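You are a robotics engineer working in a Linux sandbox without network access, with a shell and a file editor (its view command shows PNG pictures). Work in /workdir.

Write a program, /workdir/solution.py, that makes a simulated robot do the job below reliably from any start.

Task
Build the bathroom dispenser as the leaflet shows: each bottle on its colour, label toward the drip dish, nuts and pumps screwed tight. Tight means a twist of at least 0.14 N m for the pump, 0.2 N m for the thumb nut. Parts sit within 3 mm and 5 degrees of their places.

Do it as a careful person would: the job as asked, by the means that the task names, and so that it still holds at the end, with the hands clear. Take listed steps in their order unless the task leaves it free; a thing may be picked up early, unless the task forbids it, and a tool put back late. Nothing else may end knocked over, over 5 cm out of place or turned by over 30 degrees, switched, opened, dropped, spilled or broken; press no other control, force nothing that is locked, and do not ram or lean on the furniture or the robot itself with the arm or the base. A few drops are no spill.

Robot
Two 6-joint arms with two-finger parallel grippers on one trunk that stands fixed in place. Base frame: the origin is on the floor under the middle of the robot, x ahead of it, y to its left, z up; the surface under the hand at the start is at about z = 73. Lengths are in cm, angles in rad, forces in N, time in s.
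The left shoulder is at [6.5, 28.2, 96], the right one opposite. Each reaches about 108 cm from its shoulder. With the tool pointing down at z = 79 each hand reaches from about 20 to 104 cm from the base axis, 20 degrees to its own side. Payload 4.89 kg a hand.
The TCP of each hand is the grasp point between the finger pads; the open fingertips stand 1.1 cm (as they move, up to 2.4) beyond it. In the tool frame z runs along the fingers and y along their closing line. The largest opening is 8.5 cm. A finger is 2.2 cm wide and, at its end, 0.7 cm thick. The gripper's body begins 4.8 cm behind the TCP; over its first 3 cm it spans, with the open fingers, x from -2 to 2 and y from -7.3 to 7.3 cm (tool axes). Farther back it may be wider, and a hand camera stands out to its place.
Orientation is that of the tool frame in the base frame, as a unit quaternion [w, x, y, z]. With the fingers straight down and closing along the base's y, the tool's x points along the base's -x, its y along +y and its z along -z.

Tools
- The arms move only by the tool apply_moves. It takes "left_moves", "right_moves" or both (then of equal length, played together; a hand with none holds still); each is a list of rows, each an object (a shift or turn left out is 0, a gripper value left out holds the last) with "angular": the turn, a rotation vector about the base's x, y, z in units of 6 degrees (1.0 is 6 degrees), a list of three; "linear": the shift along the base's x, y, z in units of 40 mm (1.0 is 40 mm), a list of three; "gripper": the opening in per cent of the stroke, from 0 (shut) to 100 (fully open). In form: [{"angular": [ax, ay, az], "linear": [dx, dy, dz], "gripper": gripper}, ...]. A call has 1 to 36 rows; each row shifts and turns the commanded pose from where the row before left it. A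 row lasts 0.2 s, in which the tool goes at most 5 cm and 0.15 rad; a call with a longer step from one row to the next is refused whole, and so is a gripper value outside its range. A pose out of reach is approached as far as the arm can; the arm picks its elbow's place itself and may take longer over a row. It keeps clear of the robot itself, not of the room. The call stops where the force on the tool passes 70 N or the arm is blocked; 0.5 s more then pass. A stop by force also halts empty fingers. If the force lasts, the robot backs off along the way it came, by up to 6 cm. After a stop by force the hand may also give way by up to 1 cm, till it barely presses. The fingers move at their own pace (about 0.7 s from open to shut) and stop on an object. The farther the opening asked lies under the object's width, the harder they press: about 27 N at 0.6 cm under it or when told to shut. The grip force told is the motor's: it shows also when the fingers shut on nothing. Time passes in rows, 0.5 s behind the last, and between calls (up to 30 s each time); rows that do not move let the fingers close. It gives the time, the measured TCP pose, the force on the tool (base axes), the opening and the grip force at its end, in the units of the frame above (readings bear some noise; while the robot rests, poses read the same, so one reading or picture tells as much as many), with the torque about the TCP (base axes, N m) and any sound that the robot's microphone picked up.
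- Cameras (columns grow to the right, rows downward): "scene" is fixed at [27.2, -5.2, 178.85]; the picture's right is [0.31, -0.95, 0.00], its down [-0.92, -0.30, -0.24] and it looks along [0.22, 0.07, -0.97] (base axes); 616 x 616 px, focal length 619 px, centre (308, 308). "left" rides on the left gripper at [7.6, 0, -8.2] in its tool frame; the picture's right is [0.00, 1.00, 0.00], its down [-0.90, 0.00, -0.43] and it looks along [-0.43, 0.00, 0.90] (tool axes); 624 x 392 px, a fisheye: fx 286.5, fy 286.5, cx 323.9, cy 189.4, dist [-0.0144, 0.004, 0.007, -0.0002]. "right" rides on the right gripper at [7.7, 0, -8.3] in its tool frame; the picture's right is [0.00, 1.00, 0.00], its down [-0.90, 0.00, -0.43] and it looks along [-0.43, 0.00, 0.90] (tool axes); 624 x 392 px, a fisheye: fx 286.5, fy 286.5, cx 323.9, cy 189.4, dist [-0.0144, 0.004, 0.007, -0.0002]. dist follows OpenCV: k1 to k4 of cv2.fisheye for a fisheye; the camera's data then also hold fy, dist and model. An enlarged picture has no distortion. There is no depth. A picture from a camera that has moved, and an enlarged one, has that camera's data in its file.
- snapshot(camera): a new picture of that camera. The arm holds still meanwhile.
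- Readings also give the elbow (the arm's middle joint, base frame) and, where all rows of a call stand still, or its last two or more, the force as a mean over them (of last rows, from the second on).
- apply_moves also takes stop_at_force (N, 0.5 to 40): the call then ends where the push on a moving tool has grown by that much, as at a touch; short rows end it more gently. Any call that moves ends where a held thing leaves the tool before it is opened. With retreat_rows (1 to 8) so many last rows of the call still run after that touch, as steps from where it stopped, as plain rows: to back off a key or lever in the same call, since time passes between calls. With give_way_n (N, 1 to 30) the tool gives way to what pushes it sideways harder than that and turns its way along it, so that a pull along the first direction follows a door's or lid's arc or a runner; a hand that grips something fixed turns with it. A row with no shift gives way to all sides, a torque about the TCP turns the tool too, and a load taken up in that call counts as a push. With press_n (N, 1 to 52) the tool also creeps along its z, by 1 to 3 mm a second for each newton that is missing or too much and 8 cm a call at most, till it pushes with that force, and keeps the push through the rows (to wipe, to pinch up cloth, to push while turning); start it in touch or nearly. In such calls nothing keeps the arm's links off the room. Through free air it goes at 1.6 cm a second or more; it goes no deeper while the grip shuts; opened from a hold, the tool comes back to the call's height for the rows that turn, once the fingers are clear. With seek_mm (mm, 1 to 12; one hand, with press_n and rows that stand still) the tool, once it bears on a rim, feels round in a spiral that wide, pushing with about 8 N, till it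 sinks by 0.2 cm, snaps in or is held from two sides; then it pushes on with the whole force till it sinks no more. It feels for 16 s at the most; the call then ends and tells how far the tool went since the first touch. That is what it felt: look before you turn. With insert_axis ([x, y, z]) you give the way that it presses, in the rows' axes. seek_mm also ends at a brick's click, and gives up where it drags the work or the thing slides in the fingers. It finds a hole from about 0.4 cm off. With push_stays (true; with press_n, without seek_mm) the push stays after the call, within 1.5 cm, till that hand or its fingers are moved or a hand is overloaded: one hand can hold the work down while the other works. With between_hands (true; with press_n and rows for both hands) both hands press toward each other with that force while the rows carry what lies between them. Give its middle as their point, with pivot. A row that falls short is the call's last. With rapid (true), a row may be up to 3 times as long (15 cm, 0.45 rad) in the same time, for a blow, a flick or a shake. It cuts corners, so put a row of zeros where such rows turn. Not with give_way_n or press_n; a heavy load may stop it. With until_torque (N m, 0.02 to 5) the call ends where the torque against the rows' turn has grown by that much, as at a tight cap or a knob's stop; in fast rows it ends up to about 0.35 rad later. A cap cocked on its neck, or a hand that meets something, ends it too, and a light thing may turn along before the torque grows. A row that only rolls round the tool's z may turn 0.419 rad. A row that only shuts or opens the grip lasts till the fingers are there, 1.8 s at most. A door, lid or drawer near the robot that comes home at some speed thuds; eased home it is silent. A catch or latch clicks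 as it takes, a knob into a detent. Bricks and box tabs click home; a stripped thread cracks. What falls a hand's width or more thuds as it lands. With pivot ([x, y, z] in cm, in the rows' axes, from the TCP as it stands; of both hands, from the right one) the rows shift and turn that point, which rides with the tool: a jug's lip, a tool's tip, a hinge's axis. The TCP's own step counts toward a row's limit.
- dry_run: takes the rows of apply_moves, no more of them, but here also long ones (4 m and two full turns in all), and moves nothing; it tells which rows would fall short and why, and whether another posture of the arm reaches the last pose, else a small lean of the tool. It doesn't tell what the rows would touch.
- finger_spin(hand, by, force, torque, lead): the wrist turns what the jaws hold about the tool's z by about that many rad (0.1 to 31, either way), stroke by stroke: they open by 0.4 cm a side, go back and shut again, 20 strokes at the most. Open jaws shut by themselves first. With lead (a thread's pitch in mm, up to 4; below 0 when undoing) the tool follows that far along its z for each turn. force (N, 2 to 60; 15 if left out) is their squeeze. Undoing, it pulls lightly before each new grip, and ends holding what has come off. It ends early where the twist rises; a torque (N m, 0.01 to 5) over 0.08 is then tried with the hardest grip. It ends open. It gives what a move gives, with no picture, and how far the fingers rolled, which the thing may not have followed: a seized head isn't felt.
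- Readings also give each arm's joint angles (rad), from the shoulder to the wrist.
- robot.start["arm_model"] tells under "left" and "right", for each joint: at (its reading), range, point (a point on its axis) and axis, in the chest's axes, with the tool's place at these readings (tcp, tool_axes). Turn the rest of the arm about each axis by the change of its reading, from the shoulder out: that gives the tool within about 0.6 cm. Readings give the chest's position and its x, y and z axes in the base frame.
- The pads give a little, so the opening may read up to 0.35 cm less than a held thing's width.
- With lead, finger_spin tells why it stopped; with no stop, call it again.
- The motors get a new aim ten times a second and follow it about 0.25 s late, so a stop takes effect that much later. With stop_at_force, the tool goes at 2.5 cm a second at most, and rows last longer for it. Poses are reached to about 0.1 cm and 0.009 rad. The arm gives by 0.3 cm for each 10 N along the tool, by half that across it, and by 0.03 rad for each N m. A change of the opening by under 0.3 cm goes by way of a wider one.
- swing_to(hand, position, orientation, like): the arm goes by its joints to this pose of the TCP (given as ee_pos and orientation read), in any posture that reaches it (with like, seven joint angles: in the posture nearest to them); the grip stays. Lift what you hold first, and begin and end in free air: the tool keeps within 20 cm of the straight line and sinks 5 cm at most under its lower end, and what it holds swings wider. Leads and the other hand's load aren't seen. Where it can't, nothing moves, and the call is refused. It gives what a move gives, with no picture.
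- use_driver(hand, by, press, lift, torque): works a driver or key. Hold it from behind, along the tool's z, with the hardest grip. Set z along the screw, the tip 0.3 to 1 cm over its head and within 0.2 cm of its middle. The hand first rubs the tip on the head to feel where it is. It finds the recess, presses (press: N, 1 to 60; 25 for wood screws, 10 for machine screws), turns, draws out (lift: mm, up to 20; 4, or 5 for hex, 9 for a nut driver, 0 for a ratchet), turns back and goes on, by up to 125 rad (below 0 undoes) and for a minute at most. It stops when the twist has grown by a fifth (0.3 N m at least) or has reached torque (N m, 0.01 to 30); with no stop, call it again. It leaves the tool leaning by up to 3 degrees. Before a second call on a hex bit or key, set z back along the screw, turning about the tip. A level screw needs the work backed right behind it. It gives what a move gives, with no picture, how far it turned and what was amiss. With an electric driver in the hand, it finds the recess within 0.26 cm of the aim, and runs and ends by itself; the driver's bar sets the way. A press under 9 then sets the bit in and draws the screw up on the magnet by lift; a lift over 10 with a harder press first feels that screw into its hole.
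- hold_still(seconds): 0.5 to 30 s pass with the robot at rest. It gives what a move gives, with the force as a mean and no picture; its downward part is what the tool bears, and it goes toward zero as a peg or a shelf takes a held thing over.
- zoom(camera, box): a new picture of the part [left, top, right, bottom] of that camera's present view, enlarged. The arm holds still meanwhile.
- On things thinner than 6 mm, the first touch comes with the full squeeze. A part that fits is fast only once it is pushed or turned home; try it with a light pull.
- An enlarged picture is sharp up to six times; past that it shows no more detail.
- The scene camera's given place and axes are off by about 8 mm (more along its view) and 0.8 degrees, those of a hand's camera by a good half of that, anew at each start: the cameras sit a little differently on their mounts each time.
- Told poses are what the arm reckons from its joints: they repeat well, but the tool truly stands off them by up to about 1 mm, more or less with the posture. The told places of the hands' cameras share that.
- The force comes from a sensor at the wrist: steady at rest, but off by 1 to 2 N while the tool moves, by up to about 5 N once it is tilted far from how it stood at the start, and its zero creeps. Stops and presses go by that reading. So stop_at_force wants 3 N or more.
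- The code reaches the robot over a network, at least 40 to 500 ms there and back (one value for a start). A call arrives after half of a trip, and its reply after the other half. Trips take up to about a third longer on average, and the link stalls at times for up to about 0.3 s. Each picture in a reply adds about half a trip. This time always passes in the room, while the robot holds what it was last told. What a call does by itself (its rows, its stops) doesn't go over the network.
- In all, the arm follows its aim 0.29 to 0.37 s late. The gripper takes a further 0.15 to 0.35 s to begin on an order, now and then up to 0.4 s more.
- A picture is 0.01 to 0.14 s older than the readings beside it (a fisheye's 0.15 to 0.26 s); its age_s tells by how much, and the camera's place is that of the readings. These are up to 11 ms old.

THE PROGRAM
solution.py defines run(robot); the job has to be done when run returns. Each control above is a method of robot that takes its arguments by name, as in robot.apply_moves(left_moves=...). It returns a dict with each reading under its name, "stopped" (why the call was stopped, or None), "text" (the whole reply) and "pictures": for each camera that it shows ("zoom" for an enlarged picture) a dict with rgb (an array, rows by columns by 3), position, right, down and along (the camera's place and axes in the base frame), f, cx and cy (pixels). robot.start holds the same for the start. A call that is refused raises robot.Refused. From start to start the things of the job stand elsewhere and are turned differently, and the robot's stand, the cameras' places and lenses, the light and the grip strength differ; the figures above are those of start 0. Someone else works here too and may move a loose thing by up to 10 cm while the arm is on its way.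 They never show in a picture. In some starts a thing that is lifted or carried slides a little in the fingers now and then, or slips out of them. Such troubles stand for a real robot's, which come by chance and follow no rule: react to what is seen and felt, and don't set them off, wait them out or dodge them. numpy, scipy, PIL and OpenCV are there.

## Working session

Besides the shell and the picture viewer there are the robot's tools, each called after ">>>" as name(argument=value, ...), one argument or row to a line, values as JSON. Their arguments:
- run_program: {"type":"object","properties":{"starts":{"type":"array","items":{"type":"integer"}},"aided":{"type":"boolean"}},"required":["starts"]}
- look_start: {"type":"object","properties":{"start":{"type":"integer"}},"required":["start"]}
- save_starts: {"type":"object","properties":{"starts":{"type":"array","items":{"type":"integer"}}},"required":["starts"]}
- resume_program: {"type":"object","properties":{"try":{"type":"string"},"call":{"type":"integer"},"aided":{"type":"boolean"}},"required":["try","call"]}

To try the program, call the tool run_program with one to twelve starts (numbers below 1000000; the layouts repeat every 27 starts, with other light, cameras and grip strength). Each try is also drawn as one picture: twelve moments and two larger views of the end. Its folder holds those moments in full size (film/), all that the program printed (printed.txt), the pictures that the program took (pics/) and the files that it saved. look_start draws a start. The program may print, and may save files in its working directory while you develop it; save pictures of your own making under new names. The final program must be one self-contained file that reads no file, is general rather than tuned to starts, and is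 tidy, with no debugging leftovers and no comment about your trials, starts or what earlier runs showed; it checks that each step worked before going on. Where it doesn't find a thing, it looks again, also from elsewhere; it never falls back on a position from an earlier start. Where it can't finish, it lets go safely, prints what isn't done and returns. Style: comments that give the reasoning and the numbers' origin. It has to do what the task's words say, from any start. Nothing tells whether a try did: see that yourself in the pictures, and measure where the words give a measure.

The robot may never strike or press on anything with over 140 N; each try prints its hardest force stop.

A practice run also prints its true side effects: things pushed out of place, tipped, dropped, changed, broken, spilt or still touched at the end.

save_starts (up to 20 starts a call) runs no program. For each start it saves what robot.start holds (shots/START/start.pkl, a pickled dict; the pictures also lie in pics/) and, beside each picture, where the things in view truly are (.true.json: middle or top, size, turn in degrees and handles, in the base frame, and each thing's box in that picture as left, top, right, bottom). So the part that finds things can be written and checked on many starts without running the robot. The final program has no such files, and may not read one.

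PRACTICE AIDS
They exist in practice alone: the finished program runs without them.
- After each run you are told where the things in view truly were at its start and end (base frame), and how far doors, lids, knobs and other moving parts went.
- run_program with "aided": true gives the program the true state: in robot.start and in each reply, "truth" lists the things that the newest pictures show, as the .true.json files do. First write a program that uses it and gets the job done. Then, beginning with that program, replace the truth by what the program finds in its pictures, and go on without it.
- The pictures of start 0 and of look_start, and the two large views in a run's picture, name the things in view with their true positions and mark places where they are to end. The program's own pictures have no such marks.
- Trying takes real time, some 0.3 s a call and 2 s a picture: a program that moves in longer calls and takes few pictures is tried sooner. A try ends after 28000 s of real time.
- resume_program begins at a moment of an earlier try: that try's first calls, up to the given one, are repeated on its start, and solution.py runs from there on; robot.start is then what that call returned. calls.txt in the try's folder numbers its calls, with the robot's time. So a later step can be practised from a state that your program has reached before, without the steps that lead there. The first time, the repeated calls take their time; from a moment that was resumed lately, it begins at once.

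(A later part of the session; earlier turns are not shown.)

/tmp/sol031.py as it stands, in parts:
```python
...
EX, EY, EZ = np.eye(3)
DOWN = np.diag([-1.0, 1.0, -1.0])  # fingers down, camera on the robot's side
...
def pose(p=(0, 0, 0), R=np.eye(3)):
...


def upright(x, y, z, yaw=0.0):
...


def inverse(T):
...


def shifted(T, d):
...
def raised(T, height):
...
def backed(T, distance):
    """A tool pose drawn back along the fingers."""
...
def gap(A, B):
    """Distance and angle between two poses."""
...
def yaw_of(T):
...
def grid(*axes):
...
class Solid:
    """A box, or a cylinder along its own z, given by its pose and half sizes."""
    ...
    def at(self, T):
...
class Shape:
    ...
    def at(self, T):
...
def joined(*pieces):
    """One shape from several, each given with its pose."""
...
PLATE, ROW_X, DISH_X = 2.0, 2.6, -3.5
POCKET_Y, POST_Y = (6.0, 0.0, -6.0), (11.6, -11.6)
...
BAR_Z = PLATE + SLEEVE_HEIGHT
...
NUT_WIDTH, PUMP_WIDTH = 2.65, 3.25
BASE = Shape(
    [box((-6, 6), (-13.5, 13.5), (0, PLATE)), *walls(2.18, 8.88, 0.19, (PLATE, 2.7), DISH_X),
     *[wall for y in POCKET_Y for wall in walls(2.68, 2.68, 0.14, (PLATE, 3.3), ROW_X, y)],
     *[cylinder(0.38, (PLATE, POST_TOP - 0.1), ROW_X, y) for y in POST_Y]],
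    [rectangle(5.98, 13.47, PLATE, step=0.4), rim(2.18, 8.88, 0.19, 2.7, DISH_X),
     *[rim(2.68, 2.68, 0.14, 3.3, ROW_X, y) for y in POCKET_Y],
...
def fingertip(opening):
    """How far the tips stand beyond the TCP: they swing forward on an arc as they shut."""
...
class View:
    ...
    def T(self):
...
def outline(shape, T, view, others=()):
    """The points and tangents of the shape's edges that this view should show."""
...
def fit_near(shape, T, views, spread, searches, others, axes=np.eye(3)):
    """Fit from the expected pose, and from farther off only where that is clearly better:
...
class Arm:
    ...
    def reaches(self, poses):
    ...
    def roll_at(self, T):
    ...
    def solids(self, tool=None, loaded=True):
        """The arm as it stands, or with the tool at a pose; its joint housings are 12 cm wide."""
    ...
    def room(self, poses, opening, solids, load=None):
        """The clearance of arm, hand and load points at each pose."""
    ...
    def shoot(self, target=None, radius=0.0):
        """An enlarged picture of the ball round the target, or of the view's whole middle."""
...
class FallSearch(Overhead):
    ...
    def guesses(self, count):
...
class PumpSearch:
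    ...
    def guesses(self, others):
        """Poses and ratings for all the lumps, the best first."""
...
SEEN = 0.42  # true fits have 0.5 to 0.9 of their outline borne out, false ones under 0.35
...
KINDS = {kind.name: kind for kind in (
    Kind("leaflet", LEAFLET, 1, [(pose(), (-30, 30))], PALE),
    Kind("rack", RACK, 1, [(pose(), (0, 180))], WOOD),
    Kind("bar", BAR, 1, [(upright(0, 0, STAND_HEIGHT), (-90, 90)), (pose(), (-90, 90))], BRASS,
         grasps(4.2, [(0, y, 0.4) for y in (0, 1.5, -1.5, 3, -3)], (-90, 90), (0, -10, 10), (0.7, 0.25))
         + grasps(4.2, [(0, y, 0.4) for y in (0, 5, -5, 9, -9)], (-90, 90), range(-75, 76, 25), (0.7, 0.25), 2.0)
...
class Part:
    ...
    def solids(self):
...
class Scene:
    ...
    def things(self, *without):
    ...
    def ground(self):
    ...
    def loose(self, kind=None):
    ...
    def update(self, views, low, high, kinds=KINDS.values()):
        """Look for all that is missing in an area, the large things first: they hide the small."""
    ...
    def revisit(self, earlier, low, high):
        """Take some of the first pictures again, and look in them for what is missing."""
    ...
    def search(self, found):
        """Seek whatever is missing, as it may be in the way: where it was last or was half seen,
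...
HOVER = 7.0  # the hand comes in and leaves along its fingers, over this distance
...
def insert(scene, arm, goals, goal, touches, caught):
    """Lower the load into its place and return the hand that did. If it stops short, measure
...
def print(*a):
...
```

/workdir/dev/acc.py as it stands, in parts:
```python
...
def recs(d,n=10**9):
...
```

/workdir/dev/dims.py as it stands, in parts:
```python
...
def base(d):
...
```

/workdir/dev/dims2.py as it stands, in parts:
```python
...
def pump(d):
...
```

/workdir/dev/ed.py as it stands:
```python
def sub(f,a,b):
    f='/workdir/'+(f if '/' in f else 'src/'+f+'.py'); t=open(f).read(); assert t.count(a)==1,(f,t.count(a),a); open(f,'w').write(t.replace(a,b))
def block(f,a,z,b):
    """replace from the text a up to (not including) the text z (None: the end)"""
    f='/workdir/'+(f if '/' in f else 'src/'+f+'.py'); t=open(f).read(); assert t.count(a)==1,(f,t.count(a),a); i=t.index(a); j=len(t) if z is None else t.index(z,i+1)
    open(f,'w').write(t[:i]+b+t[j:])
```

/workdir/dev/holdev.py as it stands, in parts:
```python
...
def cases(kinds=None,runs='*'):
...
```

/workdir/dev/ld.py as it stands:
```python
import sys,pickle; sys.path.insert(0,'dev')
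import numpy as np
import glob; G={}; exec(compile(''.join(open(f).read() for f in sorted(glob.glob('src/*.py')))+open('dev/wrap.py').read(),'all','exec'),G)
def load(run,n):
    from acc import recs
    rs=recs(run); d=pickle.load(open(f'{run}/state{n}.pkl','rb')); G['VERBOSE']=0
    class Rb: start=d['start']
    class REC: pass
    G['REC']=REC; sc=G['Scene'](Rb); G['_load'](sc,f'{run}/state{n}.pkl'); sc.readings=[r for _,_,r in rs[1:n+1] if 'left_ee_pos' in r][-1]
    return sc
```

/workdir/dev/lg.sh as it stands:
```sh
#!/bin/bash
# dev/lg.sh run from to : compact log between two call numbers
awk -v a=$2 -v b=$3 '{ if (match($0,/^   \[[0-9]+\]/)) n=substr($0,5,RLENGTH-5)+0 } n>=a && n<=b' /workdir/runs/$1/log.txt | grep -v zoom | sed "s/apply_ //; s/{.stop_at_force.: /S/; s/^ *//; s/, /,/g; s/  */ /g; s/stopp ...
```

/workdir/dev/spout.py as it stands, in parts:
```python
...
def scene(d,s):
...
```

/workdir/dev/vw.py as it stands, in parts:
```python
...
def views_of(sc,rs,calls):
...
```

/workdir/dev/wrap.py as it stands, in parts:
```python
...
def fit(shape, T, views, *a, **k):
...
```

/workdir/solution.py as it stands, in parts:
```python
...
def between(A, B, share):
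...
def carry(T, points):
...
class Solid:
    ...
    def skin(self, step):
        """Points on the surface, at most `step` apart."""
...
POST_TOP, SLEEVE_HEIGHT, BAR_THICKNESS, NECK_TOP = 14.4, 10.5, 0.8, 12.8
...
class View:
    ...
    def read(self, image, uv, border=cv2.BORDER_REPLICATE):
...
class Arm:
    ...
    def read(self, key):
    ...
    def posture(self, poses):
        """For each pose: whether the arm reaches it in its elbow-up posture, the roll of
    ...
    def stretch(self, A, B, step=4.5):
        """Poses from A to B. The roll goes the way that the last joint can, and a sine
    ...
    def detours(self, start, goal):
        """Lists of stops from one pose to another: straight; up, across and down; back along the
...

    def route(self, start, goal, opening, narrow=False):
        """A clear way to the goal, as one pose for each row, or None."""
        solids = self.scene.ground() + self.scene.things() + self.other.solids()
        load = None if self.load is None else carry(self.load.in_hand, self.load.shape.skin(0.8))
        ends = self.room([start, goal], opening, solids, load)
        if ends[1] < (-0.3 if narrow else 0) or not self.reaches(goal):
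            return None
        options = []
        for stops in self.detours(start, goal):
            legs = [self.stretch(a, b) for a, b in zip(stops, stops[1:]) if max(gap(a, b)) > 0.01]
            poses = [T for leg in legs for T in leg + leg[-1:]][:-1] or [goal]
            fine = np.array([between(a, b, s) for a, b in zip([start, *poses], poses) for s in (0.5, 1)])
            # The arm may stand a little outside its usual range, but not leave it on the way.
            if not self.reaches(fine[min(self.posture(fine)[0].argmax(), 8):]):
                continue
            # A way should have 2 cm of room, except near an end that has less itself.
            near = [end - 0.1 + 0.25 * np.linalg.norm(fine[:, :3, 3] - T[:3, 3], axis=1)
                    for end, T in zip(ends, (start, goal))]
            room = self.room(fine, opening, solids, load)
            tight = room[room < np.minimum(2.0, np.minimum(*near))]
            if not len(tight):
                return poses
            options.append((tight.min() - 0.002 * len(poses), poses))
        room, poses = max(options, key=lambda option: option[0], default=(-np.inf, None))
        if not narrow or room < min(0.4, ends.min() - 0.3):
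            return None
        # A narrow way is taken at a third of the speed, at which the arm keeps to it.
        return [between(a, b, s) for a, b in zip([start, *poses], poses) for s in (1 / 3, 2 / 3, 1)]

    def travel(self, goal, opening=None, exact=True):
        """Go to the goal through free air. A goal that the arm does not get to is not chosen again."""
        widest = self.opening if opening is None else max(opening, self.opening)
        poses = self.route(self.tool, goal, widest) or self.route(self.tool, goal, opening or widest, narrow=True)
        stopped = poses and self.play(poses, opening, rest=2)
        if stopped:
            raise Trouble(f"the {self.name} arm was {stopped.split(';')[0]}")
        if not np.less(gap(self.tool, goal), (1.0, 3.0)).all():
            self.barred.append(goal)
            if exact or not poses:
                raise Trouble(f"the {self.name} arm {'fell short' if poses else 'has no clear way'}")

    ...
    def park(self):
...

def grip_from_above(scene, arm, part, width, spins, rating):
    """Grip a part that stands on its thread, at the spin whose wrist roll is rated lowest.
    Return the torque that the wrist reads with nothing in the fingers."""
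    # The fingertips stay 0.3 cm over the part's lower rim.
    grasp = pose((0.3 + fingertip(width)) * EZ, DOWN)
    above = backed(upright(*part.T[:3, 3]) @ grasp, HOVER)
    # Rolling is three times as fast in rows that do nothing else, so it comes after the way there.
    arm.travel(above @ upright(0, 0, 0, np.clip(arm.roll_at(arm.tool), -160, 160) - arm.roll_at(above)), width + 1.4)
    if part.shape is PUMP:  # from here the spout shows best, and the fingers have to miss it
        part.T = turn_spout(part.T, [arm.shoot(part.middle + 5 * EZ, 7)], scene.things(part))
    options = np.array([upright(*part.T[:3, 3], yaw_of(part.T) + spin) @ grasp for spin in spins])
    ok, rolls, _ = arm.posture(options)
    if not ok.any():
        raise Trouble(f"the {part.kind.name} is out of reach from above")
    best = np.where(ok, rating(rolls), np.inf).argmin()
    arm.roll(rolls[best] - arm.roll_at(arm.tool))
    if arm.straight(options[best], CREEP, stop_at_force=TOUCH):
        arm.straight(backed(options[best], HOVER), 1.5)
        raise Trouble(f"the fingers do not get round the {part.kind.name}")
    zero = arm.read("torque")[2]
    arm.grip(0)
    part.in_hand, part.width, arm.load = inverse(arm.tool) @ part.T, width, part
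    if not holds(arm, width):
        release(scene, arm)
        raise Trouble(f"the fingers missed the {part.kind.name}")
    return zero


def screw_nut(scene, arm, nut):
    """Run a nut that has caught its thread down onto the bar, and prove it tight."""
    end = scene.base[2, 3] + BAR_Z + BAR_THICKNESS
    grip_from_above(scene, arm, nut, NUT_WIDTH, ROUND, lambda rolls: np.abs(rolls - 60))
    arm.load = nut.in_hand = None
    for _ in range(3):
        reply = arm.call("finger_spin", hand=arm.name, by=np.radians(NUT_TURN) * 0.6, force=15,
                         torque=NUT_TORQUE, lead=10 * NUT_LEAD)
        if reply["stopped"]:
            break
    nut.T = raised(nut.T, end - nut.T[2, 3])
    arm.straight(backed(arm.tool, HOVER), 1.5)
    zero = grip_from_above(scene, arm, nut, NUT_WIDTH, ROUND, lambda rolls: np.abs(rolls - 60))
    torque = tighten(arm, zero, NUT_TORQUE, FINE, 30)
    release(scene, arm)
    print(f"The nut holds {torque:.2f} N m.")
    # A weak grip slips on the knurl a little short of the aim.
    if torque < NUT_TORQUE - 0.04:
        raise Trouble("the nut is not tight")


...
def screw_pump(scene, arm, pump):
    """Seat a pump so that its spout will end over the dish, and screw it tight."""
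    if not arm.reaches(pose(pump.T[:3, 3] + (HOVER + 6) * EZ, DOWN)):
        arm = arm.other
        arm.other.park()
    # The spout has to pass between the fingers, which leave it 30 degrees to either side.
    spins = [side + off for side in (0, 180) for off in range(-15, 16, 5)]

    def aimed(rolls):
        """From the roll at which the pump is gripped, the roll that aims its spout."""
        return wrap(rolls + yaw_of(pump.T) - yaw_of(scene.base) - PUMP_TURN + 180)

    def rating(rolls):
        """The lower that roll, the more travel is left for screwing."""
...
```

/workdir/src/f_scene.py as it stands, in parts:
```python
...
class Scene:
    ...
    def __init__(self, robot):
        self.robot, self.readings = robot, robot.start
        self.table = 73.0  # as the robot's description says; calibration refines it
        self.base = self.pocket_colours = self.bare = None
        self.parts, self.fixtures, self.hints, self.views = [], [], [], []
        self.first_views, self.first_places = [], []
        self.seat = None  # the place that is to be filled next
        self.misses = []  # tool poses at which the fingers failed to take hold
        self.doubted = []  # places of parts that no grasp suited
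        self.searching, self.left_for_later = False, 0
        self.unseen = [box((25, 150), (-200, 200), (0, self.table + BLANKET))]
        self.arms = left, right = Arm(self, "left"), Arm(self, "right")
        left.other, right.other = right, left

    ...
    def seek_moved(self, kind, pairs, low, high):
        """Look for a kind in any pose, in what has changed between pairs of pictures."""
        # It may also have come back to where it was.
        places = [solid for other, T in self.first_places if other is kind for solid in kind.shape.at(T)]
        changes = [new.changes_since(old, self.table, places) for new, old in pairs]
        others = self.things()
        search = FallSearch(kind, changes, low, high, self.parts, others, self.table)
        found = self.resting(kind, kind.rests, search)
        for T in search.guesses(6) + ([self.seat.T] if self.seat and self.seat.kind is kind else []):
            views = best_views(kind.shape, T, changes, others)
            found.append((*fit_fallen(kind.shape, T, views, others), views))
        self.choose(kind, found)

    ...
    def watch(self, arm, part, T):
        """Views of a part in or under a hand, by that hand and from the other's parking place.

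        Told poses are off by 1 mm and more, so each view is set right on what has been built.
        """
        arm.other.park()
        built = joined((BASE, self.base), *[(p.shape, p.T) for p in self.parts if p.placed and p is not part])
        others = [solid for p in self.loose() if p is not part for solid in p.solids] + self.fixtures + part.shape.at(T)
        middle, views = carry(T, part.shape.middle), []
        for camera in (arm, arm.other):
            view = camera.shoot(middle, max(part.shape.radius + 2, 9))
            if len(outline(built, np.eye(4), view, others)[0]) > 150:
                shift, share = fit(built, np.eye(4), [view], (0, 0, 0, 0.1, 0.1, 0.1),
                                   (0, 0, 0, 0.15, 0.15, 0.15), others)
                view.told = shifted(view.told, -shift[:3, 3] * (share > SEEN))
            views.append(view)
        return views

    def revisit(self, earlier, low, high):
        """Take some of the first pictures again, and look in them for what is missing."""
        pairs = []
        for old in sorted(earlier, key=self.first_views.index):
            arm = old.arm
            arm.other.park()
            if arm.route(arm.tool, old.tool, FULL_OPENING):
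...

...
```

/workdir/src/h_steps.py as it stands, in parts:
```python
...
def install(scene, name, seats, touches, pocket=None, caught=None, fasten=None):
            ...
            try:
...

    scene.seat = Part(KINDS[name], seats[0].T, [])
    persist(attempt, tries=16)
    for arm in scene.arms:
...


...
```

```bash
cd /workdir && dev/lg.sh 031_start123 390 425 170 | grep -v "^fit" | head -60
```

```text
[390] 1206s r n7 p[58.62,16.0,95.99] F[-0.3,0.3,-0.2] Tz-0.01 op4.68/0.0 
The pump holds 0.21 N m after 536 degrees.
STATE pump 390
[391] 1214s r n13 p[47.57,-14.41,110.5] F[-1.4,-0.6,0.5] Tz-0.11 op8.52/0.0 
Trying again,since the left arm has no clear way.
Trying again,since the left arm has no clear way.
Trying again,since the left arm has no clear way.
[392] 1248s r n12 p[65.64,-24.99,82.83] F[-1.0,0.2,0.5] Tz-0.05 op5.04/0.0 
[394] 1252s r n16 S7.0} p[65.99,-23.08,76.15] F[-1.0,0.1,0.6] Tz-0.05 op5.04/0.0 
[395] 1254s r n1 p[65.98,-23.05,76.18] F[-0.6,1.1,1.9] Tz-0.04 op3.27/32.5 
[396] 1256s r n4 S25} p[65.95,-23.07,77.63] F[-0.1,0.3,0.1] Tz-0.02 op3.27/32.5 
[397] 1257s r n1 p[65.94,-23.05,78.12] F[0.0,0.0,0.3] Tz-0.03 op3.27/32.9 
[398] 1264s r n26 p[45.1,2.16,106.29] F[-1.2,-0.2,0.5] Tz-0.14 op3.27/33.0 
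[401] 1268s r n9 p[48.51,11.12,99.23] F[-1.0,0.0,0.9] Tz-0.11 op3.27/32.9 
[402] 1273s l n18 p[43.26,16.16,103.23] F[-2.3,-0.5,0.5] Tz0.23 op5.04/0.1 
[404] 1278s l n16 S7.0} p[47.31,12.81,98.56] F[-1.0,-1.2,0.3] Tz0.2 op5.04/0.0 
[405] 1280s l n1 p[47.31,12.8,98.59] F[-1.1,-2.7,2.0] Tz0.19 op3.24/32.5 
[406] 1282s r n1 p[48.5,11.14,99.19] F[-0.6,-0.1,0.9] Tz-0.07 op4.2/0.1 
[407] 1284s r n7 p[50.15,7.12,104.81] F[-1.3,0.5,0.8] Tz-0.11 op4.2/0.0 
[408] 1289s r n20 p[47.56,-14.34,110.46] F[-1.2,0.0,0.6] Tz-0.12 op8.52/0.0 
[409] 1295s l n24 p[58.47,9.86,101.12] F[-1.5,-0.7,0.1] Tz-0.02 op3.24/33.0 
[412] 1298s l n3 p[58.58,9.9,101.25] F[-0.9,0.0,0.0] Tz-0.01 op3.24/33.3 
[413] 1306s l n36 S7.0} p[58.56,9.95,89.16] F[-1.0,-1.4,0.3] Tz0.01 op3.24/32.2 STOP36
[414] 1308s l n1 p[58.56,9.95,89.16] F[-1.1,-1.5,0.1] Tz0.0 op4.17/0.1 
[415] 1310s l n7 p[58.62,9.97,96.2] F[-0.8,-0.5,0.4] Tz-0.03 op4.17/0.1 
The pump sits 0.5 mm and 0.1 degrees off its place.
[418] 1314s l n3 p[58.45,9.83,96.38] F[-0.9,-0.1,-0.2] Tz-0.02 op4.68/0.0 
[420] 1317s l n7 p[58.46,9.84,96.38] F[-0.1,-0.7,-0.1] Tz-0.01 op4.68/0.0 
[421] 1321s l n16 S7.0} p[58.46,9.84,89.31] F[-0.4,-1.0,0.3] Tz-0.01 op4.68/0.1 
[422] 1324s l n1 p[58.44,9.85,89.33] F[-0.6,0.2,-0.6] Tz-0.02 op3.27/32.2 
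[423] 1325s l n1 p[58.45,9.87,89.33] F[-0.1,0.5,0.3] Tz-0.09 op3.27/32.9 
[424] 1326s l n4 S5} p[58.47,9.88,89.42] F[-0.5,-0.2,0.6] Tz-0.02 op3.27/33.0 STOP3
[425] 1327s l n1 p[58.47,9.88,89.31] F[-0.7,0.0,1.0] Tz-0.01 op3.27/33.0 
```

```bash
cd /workdir && cat dev/acc.py | head -20; python3 - <<'EOF'
import sys; sys.path.insert(0,'dev')
from acc import recs
rs=recs('runs/031_start131')
last={}
for n,(nm,k,r) in enumerate(rs):
    if n<160 or n>200: continue
    out=[]
    for t in r.get('truth',[]):
        if t['name'] in('lock bar','dispenser base','thumb nut') : 
            key=(t['name'], tuple(t['centre']), t.get('turn_deg',t.get('turn')))
            if key not in last: last[key]=n; out.append(key)
    if out: print(n,nm,out)
print([k for k in rs[170][2]['truth'][0]])
for n in (169,171,175): print(n, rs[n][2].get('left_joint angles'), rs[n][2]['left_orientation'], rs[n][2]['text'][:0])
EOF
```

```text
import pickle,sys,numpy as np
from scipy.spatial.transform import Rotation as R
np.set_printoptions(precision=2,suppress=True,linewidth=200,sign=' ')
def recs(d,n=10**9):
    with open(d+'/rec.pkl','rb') as f:
        out=[pickle.load(f)]
        try:
            while len(out)<=n: out.append(pickle.load(f))
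        except EOFError: pass
        return out
if __name__=='__main__':
    rs=recs(sys.argv[1]); prev=rs[0]; h=sys.argv[2]; cum=np.zeros(6)
    q=lambda r:R.from_quat(np.roll(r[h+'_orientation'],-1))
    for i,(n,k,r) in enumerate(rs[1:]):
        if n=='apply_moves' and h+'_moves' in k:
            d=sum(np.array(m.get('linear',[0,0,0]),float) for m in k[h+'_moves'])*4
            Q=q(prev)
            for m in k[h+'_moves']: Q=R.from_rotvec(np.radians(6)*np.array(m.get('angular',[0,0,0]),float))*Q
            e=np.r_[np.array(r[h+'_ee_pos'])-prev[h+'_ee_pos']-d,np.degrees((q(r)*Q.inv()).as_rotvec())]
            cum+=e*(not r['stopped'])Traceback (most recent call last):
  File "<stdin>", line 5, in <module>
ValueError: too many values to unpack (expected 3)
```

```bash
cd /workdir && python3 - <<'EOF'
import sys; sys.path.insert(0,'dev')
from acc import recs
rs=recs('runs/031_start131')
last={}
print([k for k in rs[170][2]['truth'][0]])
for n,x in enumerate(rs):
    if n<160 or n>200: continue
    nm,k,r=x
    out=[]
    for t in r.get('truth',[]):
        if t['name'] in('lock bar','dispenser base','thumb nut') : 
            key=(t['name'], tuple(t['centre']), [v for kk,v in t.items() if 'turn' in kk or 'yaw' in kk][0])
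            if key not in last: last[key]=n; out.append(key)
    if out: print(n,nm,out)
for n in (169,171,175): print(n, rs[n][2].get('left_joint angles'), rs[n][2]['left_orientation'])
EOF
```

```text
['name', 'centre', 'size', 'yaw', 'tilt', 'foot_top_z']
160 zoom [('lock bar', (68.7, 11.1, 90.0), -90.0), ('thumb nut', (77.8, -14.5, 74.0), 146.0), ('thumb nut', (77.8, -3.6, 74.0), 17.0), ('dispenser base', (66.0, 11.0, 80.2), -90.0)]
162 apply_moves [('lock bar', (68.6, 10.9, 89.9), -90.0)]
163 apply_moves [('lock bar', (68.7, 10.9, 86.0), -90.0)]
164 apply_moves [('lock bar', (68.7, 10.9, 85.9), -90.0)]
171 apply_moves [('thumb nut', (85.5, -5.3, 74.0), 31.0)]
175 apply_moves [('lock bar', (68.1, 10.8, 85.9), -93.0)]
176 apply_moves [('dispenser base', (65.4, 10.9, 80.2), -92.0)]
195 apply_moves [('thumb nut', (85.5, -5.2, 74.0), 31.0)]
196 apply_moves [('thumb nut', (85.4, -5.2, 75.5), 31.0)]
197 apply_moves [('thumb nut', (85.5, -5.2, 76.0), 31.0)]
198 apply_moves [('thumb nut', (68.7, 22.7, 90.0), 71.0)]
169 [0.405, 1.028, 0.0, 0.833, 1.861, 1.571, -0.915] [-0.001, 0.613, 0.79, 0.0]
171 [0.405, 1.105, 0.0, 0.873, 1.974, 1.571, -0.915] [-0.001, 0.613, 0.79, 0.0]
175 [-0.538, -0.049, 0.0, 1.796, 1.625, 0.983, -1.798] [0.244, 0.548, 0.783, -0.168]
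```

```bash
cd /workdir && python3 - <<'EOF'
import sys; sys.path.insert(0,'dev')
from acc import recs
rs=recs('runs/031_start131')
for n in range(168,177):
    nm,k,r=rs[n]
    print(n,list(r.get('pictures',{})),[(t['name'][:8],t['centre'],t['yaw']) for t in r.get('truth',[]) if t['name'] in('lock bar','dispenser base') or (t['name']=='pump' and t['centre'][0]>55)], r.get('left_contact_force'), [l for l in r['text'].split('\n') if 'sound' in l or 'hear' in l])
import numpy as np
k=rs[175][1]['left_moves']; p=np.array(rs[174][2]['left_ee_pos'])
for m in k: p=p+4*np.array(m.get('linear',[0,0,0])); print(p.round(1), np.round(m.get('angular',[0,0,0]),2), m.get('gripper'))
EOF
```

```text
168 [] [('lock bar', [68.7, 10.9, 85.9], -90.0), ('pump', [57.2, -1.7, 74.5], 56.0)] [0.3, -0.2, 1.9] []
169 [] [('lock bar', [68.7, 10.9, 85.9], -90.0), ('pump', [57.2, -1.7, 74.5], 56.0), ('dispense', [66.0, 11.0, 80.2], -90.0)] [0.0, -0.2, -0.1] []
170 ['zoom'] [('lock bar', [68.7, 10.9, 85.9], -90.0), ('pump', [57.2, -1.7, 74.5], 56.0), ('dispense', [66.0, 11.0, 80.2], -90.0)] None []
171 [] [('lock bar', [68.7, 10.9, 85.9], -90.0), ('pump', [57.2, -1.7, 74.5], 56.0), ('dispense', [66.0, 11.0, 80.2], -90.0)] [0.2, -0.3, 0.6] []
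172 [] [('lock bar', [68.7, 10.9, 85.9], -90.0), ('pump', [57.2, -1.7, 74.5], 56.0), ('dispense', [66.0, 11.0, 80.2], -90.0)] [0.3, -0.1, 0.5] []
173 [] [('lock bar', [68.7, 10.9, 85.9], -90.0), ('pump', [57.2, -1.7, 74.5], 56.0), ('dispense', [66.0, 11.0, 80.2], -90.0)] [0.1, -0.3, 0.7] []
174 [] [('lock bar', [68.7, 10.9, 85.9], -90.0), ('pump', [57.2, -1.7, 74.5], 56.0), ('dispense', [66.0, 11.0, 80.2], -90.0)] [0.3, -0.3, -0.1] []
175 [] [('lock bar', [68.1, 10.8, 85.9], -93.0), ('pump', [56.9, -2.0, 74.6], 58.0)] [0.1, -0.3, 1.7] []
176 [] [('lock bar', [68.1, 10.8, 85.9], -93.0), ('pump', [56.9, -2.0, 74.6], 58.0), ('dispense', [65.4, 10.9, 80.2], -92.0)] [0.0, 0.2, 1.9] []
[76.7 -0.9 84. ] [-0.3  -0.11 -0.19] 100.0
[ 75.5   1.8  85.7] [-0.32 -0.13 -0.18] None
[ 74.2   4.7  87.5] [-0.34 -0.14 -0.17] None
[ 72.7   7.9  89.5] [-0.38 -0.16 -0.16] None
[ 71.1  11.4  91.7] [-0.41 -0.17 -0.13] None
[ 69.5  15.2  94. ] [-0.44 -0.18 -0.09] None
[ 67.7  19.   96.4] [-0.46 -0.17 -0.02] None
[ 66.   22.9  98.8] [-0.47 -0.15  0.06] None
[  64.3   26.6  101.2] [-0.47 -0.11  0.15] None
[  62.7   30.1  103.3] [-0.45 -0.06  0.22] None
[  61.3   33.4  105.3] [-0.43 -0.01  0.28] None
[  59.9   36.3  107.2] [-0.41  0.03  0.31] None
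[  58.7   38.9  108.8] [-0.39  0.07  0.32] None
[  57.6   41.5  110.4] [-0.38  0.09  0.33] None
[  57.6   41.5  110.4] [ 0  0  0] None
[  57.6   41.5  110.4] [ 0  0  0] None
```

```bash
cd /workdir && cat dev/holds.py | head -50; cat dev/vw.py | head -30; python3 - <<'EOF'
import sys; sys.path.insert(0,'dev')
from ld import *
from acc import recs
globals().update(G)
sc=load('runs/031_start131',167)
rs=recs('runs/031_start131'); sc.readings=rs[208][2]
arm=sc.arms[1]
nut=[p for p in sc.parts if p.kind.name=='nut'][0]
nut.T=upright(*(sc.base@upright(ROW_X,11.6,BAR_Z+.8+.75))[:3,3])
grasp = pose((0.3 + fingertip(NUT_WIDTH)) * EZ, DOWN)
above = backed(upright(*nut.T[:3, 3]) @ grasp, HOVER)
goal=above @ upright(0, 0, 0, np.clip(arm.roll_at(arm.tool), -160, 160) - arm.roll_at(above))
print(arm.roll_at(arm.tool), arm.roll_at(goal), arm.reaches(goal), arm.reaches(arm.tool), gap(goal,arm.tool), rs[208][2]['right_joint angles'])
for nm,s in (('ground',sc.ground()),('things',sc.things()),('other',arm.other.solids())): print(nm, arm.room([arm.tool,goal],4.05,s))
EOF
```

```text
"""collect measure_hold cases by replaying runs with their own code from the survey state"""
import sys,os,pickle,glob; sys.path.insert(0,'dev')
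import numpy as np, cv2
from acc import recs
def collect(d):
    d=os.path.abspath(d); rs=recs(d); n0=min(int(f[5:-4]) for f in os.listdir(d) if f.startswith('state'))
    G={}; exec(compile(open(d+'/solution.py').read(),'x','exec'),G); G['VERBOSE']=0
    w='/tmp/replay/'+os.path.basename(d); os.makedirs(w,exist_ok=True); cwd=os.getcwd(); os.chdir(w)
    G['RESUME']=f'{d}/state{n0}.pkl'; cases=[]
    class Fake:
        start=[r for _,_,r in rs[1:n0+1] if 'left_ee_pos' in r][-1]; n=n0
        class Refused(Exception): pass
        def __getattr__(s,name):
            def call(**k):
                if s.n+1>=len(rs) or rs[s.n+1][0]!=name: raise G['_End']()
                s.n+=1; r=rs[s.n][2]
                return {**r,'pictures':{c:{**p,'rgb':cv2.imdecode(p['rgb'],1)} for c,p in r.get('pictures',{}).items()}}
            return call
    F=Fake(); ld=G['_load']
    def _load(sc,name):
        ld(sc,name); sc.views=sc.first_views
        for p in sc.parts: p.views=sc.first_views
    G['_load']=_load
    mh=G['measure_hold']
    def measure_hold(sc,arm):
        part=arm.load; before=part.in_hand.copy(); name=f'{w}/hold{F.n}.pkl'; G['_dump'](sc,name)
        try: mh(sc,arm)
        finally: cases.append(dict(run=d,state=name,n=F.n,n0=n0,arm=arm.name,kind=part.kind.name,before=before,after=part.in_hand.copy()))
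    G['measure_hold']=measure_hold
    G['clear_hands']=lambda sc:None
    G['run'](F); os.chdir(cwd); print(d,F.n,len(rs),len(cases),flush=True); return cases
if __name__=='__main__':
    for d in sys.argv[1:]: pickle.dump(collect(d),open('/tmp/holds_'+os.path.basename(d)+'.pkl','wb'))
"""helpers: views of recorded calls, and overlays"""
import sys; sys.path.insert(0,'dev')
from ld import *; from acc import recs
import cv2
globals().update({k:v for k,v in G.items() if not k.startswith('_') and k not in('print','load')})
np.set_printoptions(precision=2,suppress=True,linewidth=200)
def views_of(sc,rs,calls):
    out=[]
    for n in calls:
        sc.readings=[r for _,_,r in rs[1:n+1] if 'left_ee_pos' in r][-1]
        _,k,r=rs[n]; arm=sc.arms[k['camera']=='right']; q=r['pictures']['zoom']
        v=View({**q,'rgb':cv2.imdecode(q['rgb'],1)},arm); v.tool=arm.tool; v.hand=[x.at(arm.tool) for x in gripper_solids(arm.opening)[:-2]]+arm.other.solids(); out.append(v)
    return out
def show(views,items,size=500,crop=None):
    ims=[]
    for v in views:
        im=np.clip(np.exp(v.tone)-25,0,255).astype(np.uint8)[...,::-1].copy(); im=cv2.resize(im,None,fx=2,fy=2)
        for (shape,T),c in zip(items,[(0,0,255),(0,255,0),(255,128,0),(255,0,255)]*3):
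            for u in v.project(outline(shape,T,v)[0])[0]: cv2.circle(im,tuple(np.rint(2*u+.5).astype(int).tolist()),1,c,-1)
        if crop is not None:
            uv,d=v.project(crop[0][None]); h=2*crop[1]*v.f/d[0]; u,w=2*uv[0]
            im=cv2.warpAffine(im,np.array([[size/2/h,0,size/2-u*size/2/h],[0,size/2/h,size/2-w*size/2/h]]),(size,size))
        ims.append(cv2.resize(im,(size,size),interpolation=cv2.INTER_AREA))
    cv2.imwrite('dev/v.png',np.hstack(ims))
112.21039957630816 112.21039957623329 False True (np.float64(1.53383530904032), np.float64(8.791945906585461)) [0.639, 0.955, 0.0, 0.665, 1.77, 1.546, 1.958]
ground [ 3.  3.]
things [ 3.  3.]
other [ 3.  3.]
```

```bash
cd /workdir && cat > /tmp/t2.py <<'EOF'
import sys; sys.path.insert(0,'dev')
from ed import *
block('d_arm','    def route(self','    def travel(self','''    def route(self, start, goal, opening, narrow=False):
        """A clear way to the goal, as one pose for each row, or None."""
        def rooms(poses):
            """Over the ground and beside things: being close to the one gives no leave as to the other."""
            return np.array([self.room(poses, opening, solids, load) for solids in groups])

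        groups = self.scene.ground(), self.scene.things() + self.other.solids()
        load = None if self.load is None else carry(self.load.in_hand, self.load.shape.skin(0.8))
        ends = rooms([start, goal])
        if ends[:, 1].min() < (-0.3 if narrow else 0) or not self.reaches(goal):
            return None
        options, least = [], np.minimum(0.4, ends.min(1, keepdims=True) - 0.3)
        for stops in self.detours(start, goal):
            legs = [self.stretch(a, b) for a, b in zip(stops, stops[1:]) if max(gap(a, b)) > 0.01]
            poses = [T for leg in legs for T in leg + leg[-1:]][:-1] or [goal]
            fine = np.array([between(a, b, s) for a, b in zip([start, *poses], poses) for s in (0.5, 1)])
            # The arm may stand a little outside its usual range, but not leave it on the way.
            if not self.reaches(fine[min(self.posture(fine)[0].argmax(), 8):]):
                continue
            # A way should have 2 cm of room, except near an end that has less itself.
            # Space in which something unseen may stand is left steeply.
            near = [end - 0.1 + np.where(end < -1, 0.6, 0.25) * np.linalg.norm(fine[:, :3, 3] - T[:3, 3], axis=1)
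                    for end, T in zip(ends.T[..., None], (start, goal))]
            room = rooms(fine)
            spare = (room - least)[room < np.minimum(2.0, np.minimum(*near))]
            if not len(spare):
                return poses
            options.append((spare.min() - 0.002 * len(poses), poses))
        spare, poses = max(options, key=lambda option: option[0], default=(-np.inf, None))
        if not narrow or spare < 0:
            return None
        # A narrow way is taken at a third of the speed, at which the arm keeps to it.
        return [between(a, b, s) for a, b in zip([start, *poses], poses) for s in (1 / 3, 2 / 3, 1)]

''')
sub('i_screw','''def grip_from_above(''','''def hand_for(arm, part):
    """The hand that has just put a part there, unless only the other gets straight above it."""
    above = pose(part.T[:3, 3] + (HOVER + 5) * EZ, DOWN)
    if arm.other.reaches(above) and not arm.reaches(above):
        arm = arm.other
    arm.other.park()
    return arm


def grip_from_above(''')
sub('i_screw','''    if not arm.reaches(pose(pump.T[:3, 3] + (HOVER + 6) * EZ, DOWN)):
        arm = arm.other
        arm.other.park()
''','''    arm = hand_for(arm, pump)
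''')
sub('i_screw','''    end = scene.base[2, 3] + BAR_Z + BAR_THICKNESS
''','''    arm, end = hand_for(arm, nut), scene.base[2, 3] + BAR_Z + BAR_THICKNESS
''')
EOF
python3 /tmp/t2.py; cat > dev/watchev.py <<'EOF'
"""replay runs with their own code; at each watch, fit the assembly afresh"""
import sys,os,pickle,glob,copy,time; sys.path.insert(0,'dev')
import numpy as np, cv2
from acc import recs
def collect(d):
    d=os.path.abspath(d); rs=recs(d); n0=min(int(f[5:-4]) for f in os.listdir(d) if f.startswith('state'))
    G={}; exec(compile(open(d+'/solution.py').read(),'x','exec'),G); G['VERBOSE']=0
    w='/tmp/replay/'+os.path.basename(d); os.makedirs(w,exist_ok=True); cwd=os.getcwd(); os.chdir(w)
    G['RESUME']=f'{d}/state{n0}.pkl'; cases=[]
    class Fake:
        start=[r for _,_,r in rs[1:n0+1] if 'left_ee_pos' in r][-1]; n=n0
        class Refused(Exception): pass
        def __getattr__(s,name):
            def call(**k):
                if s.n+1>=len(rs) or rs[s.n+1][0]!=name: raise G['_End']()
                s.n+=1; r=rs[s.n][2]
                return {**r,'pictures':{c:{**p,'rgb':cv2.imdecode(p['rgb'],1)} for c,p in r.get('pictures',{}).items()}}
            return call
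    F=Fake(); ld=G['_load']
    def _load(sc,name):
        ld(sc,name); sc.views=sc.first_views
        for p in sc.parts: p.views=sc.first_views
    G['_load']=_load
    wt=G['Scene'].watch
    def watch(sc,arm,part,T):
        v=wt(sc,arm,part,T); name=f'{w}/watch{F.n}.pkl'; G['_dump'](sc,name)
        cases.append(dict(run=d,state=name,n=F.n,part=[p is part for p in sc.parts],kind=part.kind.name,T=T.copy())); return v
    G['Scene'].watch=watch
    rt=G['Arm'].route; routes=[]
    def route(arm,start,goal,opening,narrow=False):
        r=rt(arm,start,goal,opening,narrow); sc=arm.scene; S=lambda l:[(s.T,s.half,s.is_round) for s in l]
        routes.append(dict(n=F.n,arm=arm.name,start=start,goal=goal,opening=opening,narrow=narrow,r=r,ground=S(sc.ground()),things=S(sc.things()),other=S(arm.other.solids()),
            load=arm.load and (arm.load.kind.name,arm.load.in_hand.copy()),barred=list(arm.barred))); return r
    G['Arm'].route=route
    G['clear_hands']=lambda sc:None
    G['run'](F); os.chdir(cwd); print(d,F.n,len(rs),len(cases),len(routes),flush=True); return cases,routes,n0
if __name__=='__main__':
    for d in sys.argv[1:]: pickle.dump(collect(d),open('/tmp/watch_'+os.path.basename(d)+'.pkl','wb'))
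EOF
ls runs/031_start131 | head -20; (python3 dev/watchev.py runs/031_start{131,124,123,116} 2>&1 | grep -v "^real" > /tmp/w1.txt &) ; timeout 560 python3 dev/watchev.py runs/031_start{128,130,115} 2>&1 | grep -v "^real"; cat /tmp/w1.txt
```

```text
calls.txt
film
film.png
log.txt
pics
printed.txt
rec.pkl
solution.py
state100.pkl
state121.pkl
state136.pkl
state152.pkl
state167.pkl
state47.pkl
state62.pkl
state82.pkl
truth.pkl
/workdir/runs/031_start128 432 434 23 84
/workdir/runs/031_start130 170 467 12 46
/workdir/runs/031_start115 481 483 28 99
/workdir/runs/031_start131 210 212 16 63
/workdir/runs/031_start124 422 424 22 82
/workdir/runs/031_start123 55 459 0 7
/workdir/runs/031_start116 425 511 21 122
```

```bash
cd /workdir && cat > /tmp/re.py <<'EOF'
import sys,glob,pickle,time; sys.path.insert(0,'dev')
from vw import *
for f in sorted(glob.glob('/tmp/watch_*.pkl')):
    cases,routes,n0=pickle.load(open(f,'rb')); run='runs/'+f[11:-4]
    sc=load(run,n0); same=0; t0=time.time()
    for c in routes:
        arm=sc.arms[c['arm']=='right']; L=lambda l:[Solid(*s) for s in l]
        sc.ground=lambda:L(c['ground']); sc.things=lambda:L(c['things']); arm.other.solids=lambda:L(c['other']); arm.barred=c['barred']
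        arm.load=None
        if c['load']: arm.load=Part(KINDS[c['load'][0]],None,[]); arm.load.in_hand=c['load'][1]
        r=arm.route(c['start'],c['goal'],c['opening'],c['narrow'])
        if (r is None)==(c['r'] is None) and (r is None or (len(r)==len(c['r']) and np.allclose(r,c['r'],atol=1e-3))): same+=1
        else: print(run,c['n'],c['arm'],c['load'] and c['load'][0],c['narrow'],c['start'][:3,3],c['goal'][:3,3],c['r'] and len(c['r']),r and len(r),c['ground'][0][1][2]*2)
    print(run,same,len(routes),time.time()-t0)
EOF
python3 /tmp/re.py
```

```text
Traceback (most recent call last):
  File "/tmp/re.py", line 1, in <module>
    import sys,glob,pickle,time; sys.path.insert(0,'dev')
  File "/tmp/re.py", line 1, in <module>
    import sys,glob,pickle,time; sys.path.insert(0,'dev')
AttributeError: module 're' has no attribute 'match' (consider renaming '/tmp/re.py' since it has the same name as the standard library module named 're' and prevents importing that standard library module)
```

```bash
cd /workdir && cat > /tmp/we.py <<'EOF'
import sys,glob,pickle,time; sys.path.insert(0,'dev')
from vw import *
import os
for f in sorted(glob.glob('/tmp/watch_*.pkl')):
    cases,routes,n0=pickle.load(open(f,'rb')); run='runs/'+f[11:-4]
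    if not cases: continue
    sc=load(run,n0); rs=recs(run); out=[]; t0=time.time()
    for c in cases:
        d=pickle.load(open(c['state'],'rb')); sc.parts=[]
        for n,v in d['parts']: p=Part(KINDS[n],None,[]); vars(p).update(v); sc.parts.append(p)
        part=[p for p,i in zip(sc.parts,c['part']) if i][0]
        views=views_of(sc,rs,[c['n']-1,c['n']])
        built=joined((BASE,pose()),*[(p.shape,inverse(sc.base)@p.T) for p in sc.parts if p.placed and p is not part])
        others=[s for p in sc.loose() if p is not part for s in p.solids]+sc.fixtures+part.shape.at(c['T'])
        T,share=fit_near(built,sc.base,views,(0,0,0.5,0.15,0.15,0.1),[(0,0,4,1.5,1.5,0)],others)
        posts=[(ROW_X,y,0) for y in POST_Y]; dd=np.linalg.norm((carry(T,posts)-carry(sc.base,posts))[:,:2],axis=1).max()
        out.append(f"{c['kind'][:3]} {share:.2f}/{dd:.2f}")
        if dd>.3: print('   ',c['n'],T[:3,3]-sc.base[:3,3],yaw_of(T))
    print(run,' '.join(out),round((time.time()-t0)/len(cases),2))
EOF
python3 /tmp/we.py
```

```text
Traceback (most recent call last):
  File "/tmp/we.py", line 1, in <module>
    import sys,glob,pickle,time; sys.path.insert(0,'dev')
  File "/tmp/re.py", line 1, in <module>
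    import sys,glob,pickle,time; sys.path.insert(0,'dev')
AttributeError: module 're' has no attribute 'match' (consider renaming '/tmp/re.py' since it has the same name as the standard library module named 're' and prevents importing that standard library module)
```

```bash
cd /workdir && mv /tmp/re.py dev/routeev.py && mv /tmp/we.py dev/baseev.py && rm -rf /tmp/__pycache__; (python3 dev/baseev.py > /tmp/b.txt 2>&1 &); python3 dev/routeev.py; sleep 45; cat /tmp/b.txt
```

```text
runs/031_start115 99 99 14.144899606704712
runs/031_start116 424 right None False [ 78.46 -25.85  85.56] [  61.61   12.37  106.72] 12 19 87.9732128078898
runs/031_start116 424 right None False [ 78.46 -25.85  85.56] [  61.61   12.37  106.72] 12 19 87.9732128078898
runs/031_start116 120 122 12.973932266235352
runs/031_start123 7 7 0.10530900955200195
runs/031_start124 82 82 13.931790590286255
runs/031_start128 84 84 15.27342176437378
runs/031_start130 46 46 5.507035493850708
runs/031_start131 174 left None False [77.82 -3.5  82.34] [  57.58   41.41  110.35] 14 18 87.89085856131426
runs/031_start131 62 63 7.395015001296997
runs/031_start115 dis 0.72/0.13 dis 0.71/0.16 dis 0.65/0.06 bot 0.72/0.23 bot 0.75/0.10 bot 0.60/0.04 bot 0.69/0.07 bot 0.60/0.02 bot 0.63/0.06 sle 0.62/0.08 sle 0.69/0.16 sle 0.65/0.12 sle 0.64/0.13 bar 0.69/0.12 bar 0.63/0.09 nut 0.63/0.16 nut 0.64/0.11 pum 0.63/0.11 pum 0.66/0.10 pum 0.65/0.11 pum 0.56/0.14 pum 0.70/0.15 pum 0.65/0.11 pum 0.56/0.12 pum 0.55/0.20 pum 0.83/0.07 pum 0.66/0.21 pum 0.65/0.19 0.75
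runs/031_start116 dis 0.79/0.06 dis 0.71/0.05 bot 0.72/0.04 bot 0.75/0.02 bot 0.76/0.02 bot 0.78/0.03 bot 0.68/0.08 bot 0.67/0.02 sle 0.65/0.10 sle 0.67/0.07 sle 0.70/0.04 sle 0.72/0.06 bar 0.73/0.18 bar 0.66/0.03 nut 0.83/0.06 nut 0.73/0.08 nut 0.66/0.09 pum 0.68/0.10 pum 0.76/0.08 pum 0.62/0.15 pum 0.69/0.08 0.53
runs/031_start124 dis 0.82/0.05 dis 0.81/0.04 bot 0.83/0.01 bot 0.84/0.03 bot 0.71/0.02 bot 0.79/0.02 bot 0.72/0.04 bot 0.74/0.02 sle 0.70/0.06 sle 0.73/0.04 sle 0.71/0.05 sle 0.60/0.03 bar 0.65/0.09 bar 0.62/0.05 nut 0.69/0.06 nut 0.63/0.08 pum 0.63/0.05 pum 0.68/0.05 pum 0.59/0.07 pum 0.63/0.06 pum 0.61/0.14 pum 0.67/0.05 0.6
runs/031_start128 dis 0.81/0.05 dis 0.75/0.04 bot 0.74/0.03 bot 0.76/0.02 bot 0.74/0.06 bot 0.69/0.03 bot 0.70/0.03 bot 0.67/0.08 sle 0.70/0.06 sle 0.66/0.09 sle 0.67/0.03 sle 0.67/0.03 bar 0.73/0.09 bar 0.67/0.04 nut 0.67/0.08 nut 0.67/0.05 pum 0.67/0.04 pum 0.72/0.03 pum 0.64/0.11 pum 0.69/0.03 pum 0.59/0.12 pum 0.56/0.08 pum 0.68/0.08 0.64
runs/031_start130 dis 0.65/0.03 dis 0.61/0.04 bot 0.75/0.14 bot 0.68/0.05 bot 0.70/0.06 bot 0.59/0.04 bot 0.66/0.06 bot 0.69/0.09 sle 0.67/0.03 sle 0.72/0.06 sle 0.67/0.02 sle 0.66/0.05 0.59
    200 [-0.55 -0.12  0.12] -2.2420518996097205
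    210 [-0.55 -0.11  0.03] -2.6380066977185783
runs/031_start131 dis 0.68/0.05 dis 0.66/0.02 bot 0.72/0.06 bot 0.69/0.06 bot 0.58/0.10 bot 0.73/0.03 bot 0.60/0.07 bot 0.68/0.03 sle 0.57/0.04 sle 0.71/0.09 sle 0.65/0.08 sle 0.60/0.06 bar 0.63/0.03 bar 0.58/0.03 nut 0.59/1.03 nut 0.60/1.12 0.57
```

```bash
cd /workdir && cat > /tmp/t3.py <<'EOF'
import sys; sys.path.insert(0,'dev')
from ed import *
block('f_scene','        built = joined((BASE, self.base)','    def revisit(','''        placed = [p for p in self.parts if p.placed and p is not part]
        built = joined((BASE, pose()), *[(p.shape, inverse(self.base) @ p.T) for p in placed])
        others = [solid for p in self.loose() if p is not part for solid in p.solids] + self.fixtures + part.shape.at(T)
        views = [camera.shoot(carry(T, part.shape.middle), max(part.shape.radius + 2, 9))
                 for camera in (arm, arm.other)]
        self.follow_base(built, views, others)
        for view in views:
            if len(outline(built, self.base, view, others)[0]) > 150:
                seen, share = fit(built, self.base, [view], (0, 0, 0, 0.1, 0.1, 0.1),
                                  (0, 0, 0, 0.15, 0.15, 0.15), others)
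                view.told = shifted(view.told, (self.base - seen)[:3, 3] * (share > SEEN))
        return views

    def follow_base(self, built, views, others):
        """The base stands loose. If it has been pushed, its parts and its seats go along."""
        T, share = fit_near(built, self.base, views, (0, 0, 0.5, 0.15, 0.15, 0.1), [(0, 0, 4, 1.5, 1.5, 0)], others)
        shift = raised(T, self.table - T[2, 3]) @ inverse(self.base)
        posts = carry(self.base, grid([ROW_X], POST_Y, [0]))
        # By the errors of the two views alone, a post may seem up to 0.25 cm off.
        if share > 0.5 and np.linalg.norm(carry(shift, posts) - posts, axis=1).max() > 0.35:
            print("The base has moved; going on from where it stands now.")
            self.base = shift @ self.base
            for part in self.parts:
                part.T = shift @ part.T if part.placed else part.T
            for seat in self.seats:
                seat.T[:] = shift @ seat.T  # in place, since the step under way holds on to them

''')
sub('f_scene','''        self.seat = None  # the place that is to be filled next
''','''        self.due, self.seats = None, []  # the kind that is to be put in next, and its poses there
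''')
sub('f_scene','''        for T in search.guesses(6) + ([self.seat.T] if self.seat and self.seat.kind is kind else []):''',
'''        for T in search.guesses(6) + [seat.T.copy() for seat in self.seats[:1] if self.due is kind]:''')
sub('h_steps','''    scene.seat = Part(KINDS[name], seats[0].T, [])
''','''    scene.due, scene.seats = KINDS[name], seats
''')
EOF
python3 /tmp/t3.py; grep -n "\.seat\b" src/*.py dev/wrap.py; grep -n "placed = " src/*.py; cat dev/drop.py | head -30; ls dev
```

```text
src/f_scene.py:102:        self.placed = False
src/f_scene.py:393:        placed = [p for p in self.parts if p.placed and p is not part]
src/h_steps.py:357:        part.placed = True
# ---- dev only: lets go of parts on their way, to exercise the recovery ----
DROP = globals().get('DROP', 0.5)
_rnd = np.random.default_rng(int(__import__('os').getcwd().split('start')[-1]) + int(__import__('os').getcwd().split('/')[-1][:3]) * 1000)
_play, _travel, _bring, _install0 = Arm.play, Arm.travel, bring, install
_armed = [0]
def install(scene, name, *a, **k):
    _armed[0] = int(_rnd.random() < {'dish': 1, 'bar': 1, 'bottle': .4, 'sleeve': .6, 'nut': .7, 'pump': .4}[name] * 2 * DROP)
    _install0(scene, name, *a, **k)
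def _new_travel(self, *a, **k):
    self.on_way = True
    try: _travel(self, *a, **k)
    finally: self.on_way = False
def _new_play(self, poses, opening=None, rest=0, **o):
    if _armed[0] and self.load is not None and getattr(self, 'on_way', 0) and len(poses) > 4:
        _armed[0] = 0; k = int(_rnd.integers(0, len(poses) - 2))
        if k: _play(self, poses[:k])
        w = self.load.width
        _play(self, poses[k:k + 3], w + 1.0)
        print(f'INJECT {self.load.kind.name} at', self.tool[:3, 3].round(0), f'{k}/{len(poses)}')
        self.grip(0)
        return 'stopped: what it held has left the tool'
    return _play(self, poses, opening, rest, **o)
Arm.travel, Arm.play = _new_travel, _new_play
_inspect = Scene.inspect
def _new_inspect(self, part):
    was = part.sure; T0 = part.T; _inspect(self, part)
    if not was:
        ts = [t for t in REC.last_truth if part.kind.name in t['name']]
        t = min(ts, key=lambda t: np.linalg.norm(part.middle - t['centre']), default={'centre': 0 * EZ})
        print(f"FOUND {part.kind.name} @{REC.n} {part.middle.round(1)} tilt {tilt_of(T0):.0f}>{tilt_of(part.T):.0f} err {np.linalg.norm(part.middle - t['centre']):.1f} true tilt {t.get('tilt')}")
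acc.py
aim.py
baseev.py
build.py
cal.py
dims.py
dims2.py
drop.py
dv.py
e1.py
e2.py
e3.py
e4.py
ed.py
ev.sh
fs.py
holdev.py
holds.py
ld.py
lg.sh
lib0.py
m.py
m0.png
m1.png
m2.png
miss.py
mont.py
mount0.npy
o1.py
o2.py
o3.py
pp.sh
pumps.py
pumpset.py
pumpyaw.py
replay.py
routeev.py
s1.py
s2.py
s3.py
s4.py
showfit.py
spot.py
spout.py
spout2.py
sv.py
v.png
v1.png
v2.png
vw.py
watchev.py
wrap.py
zs.py
```

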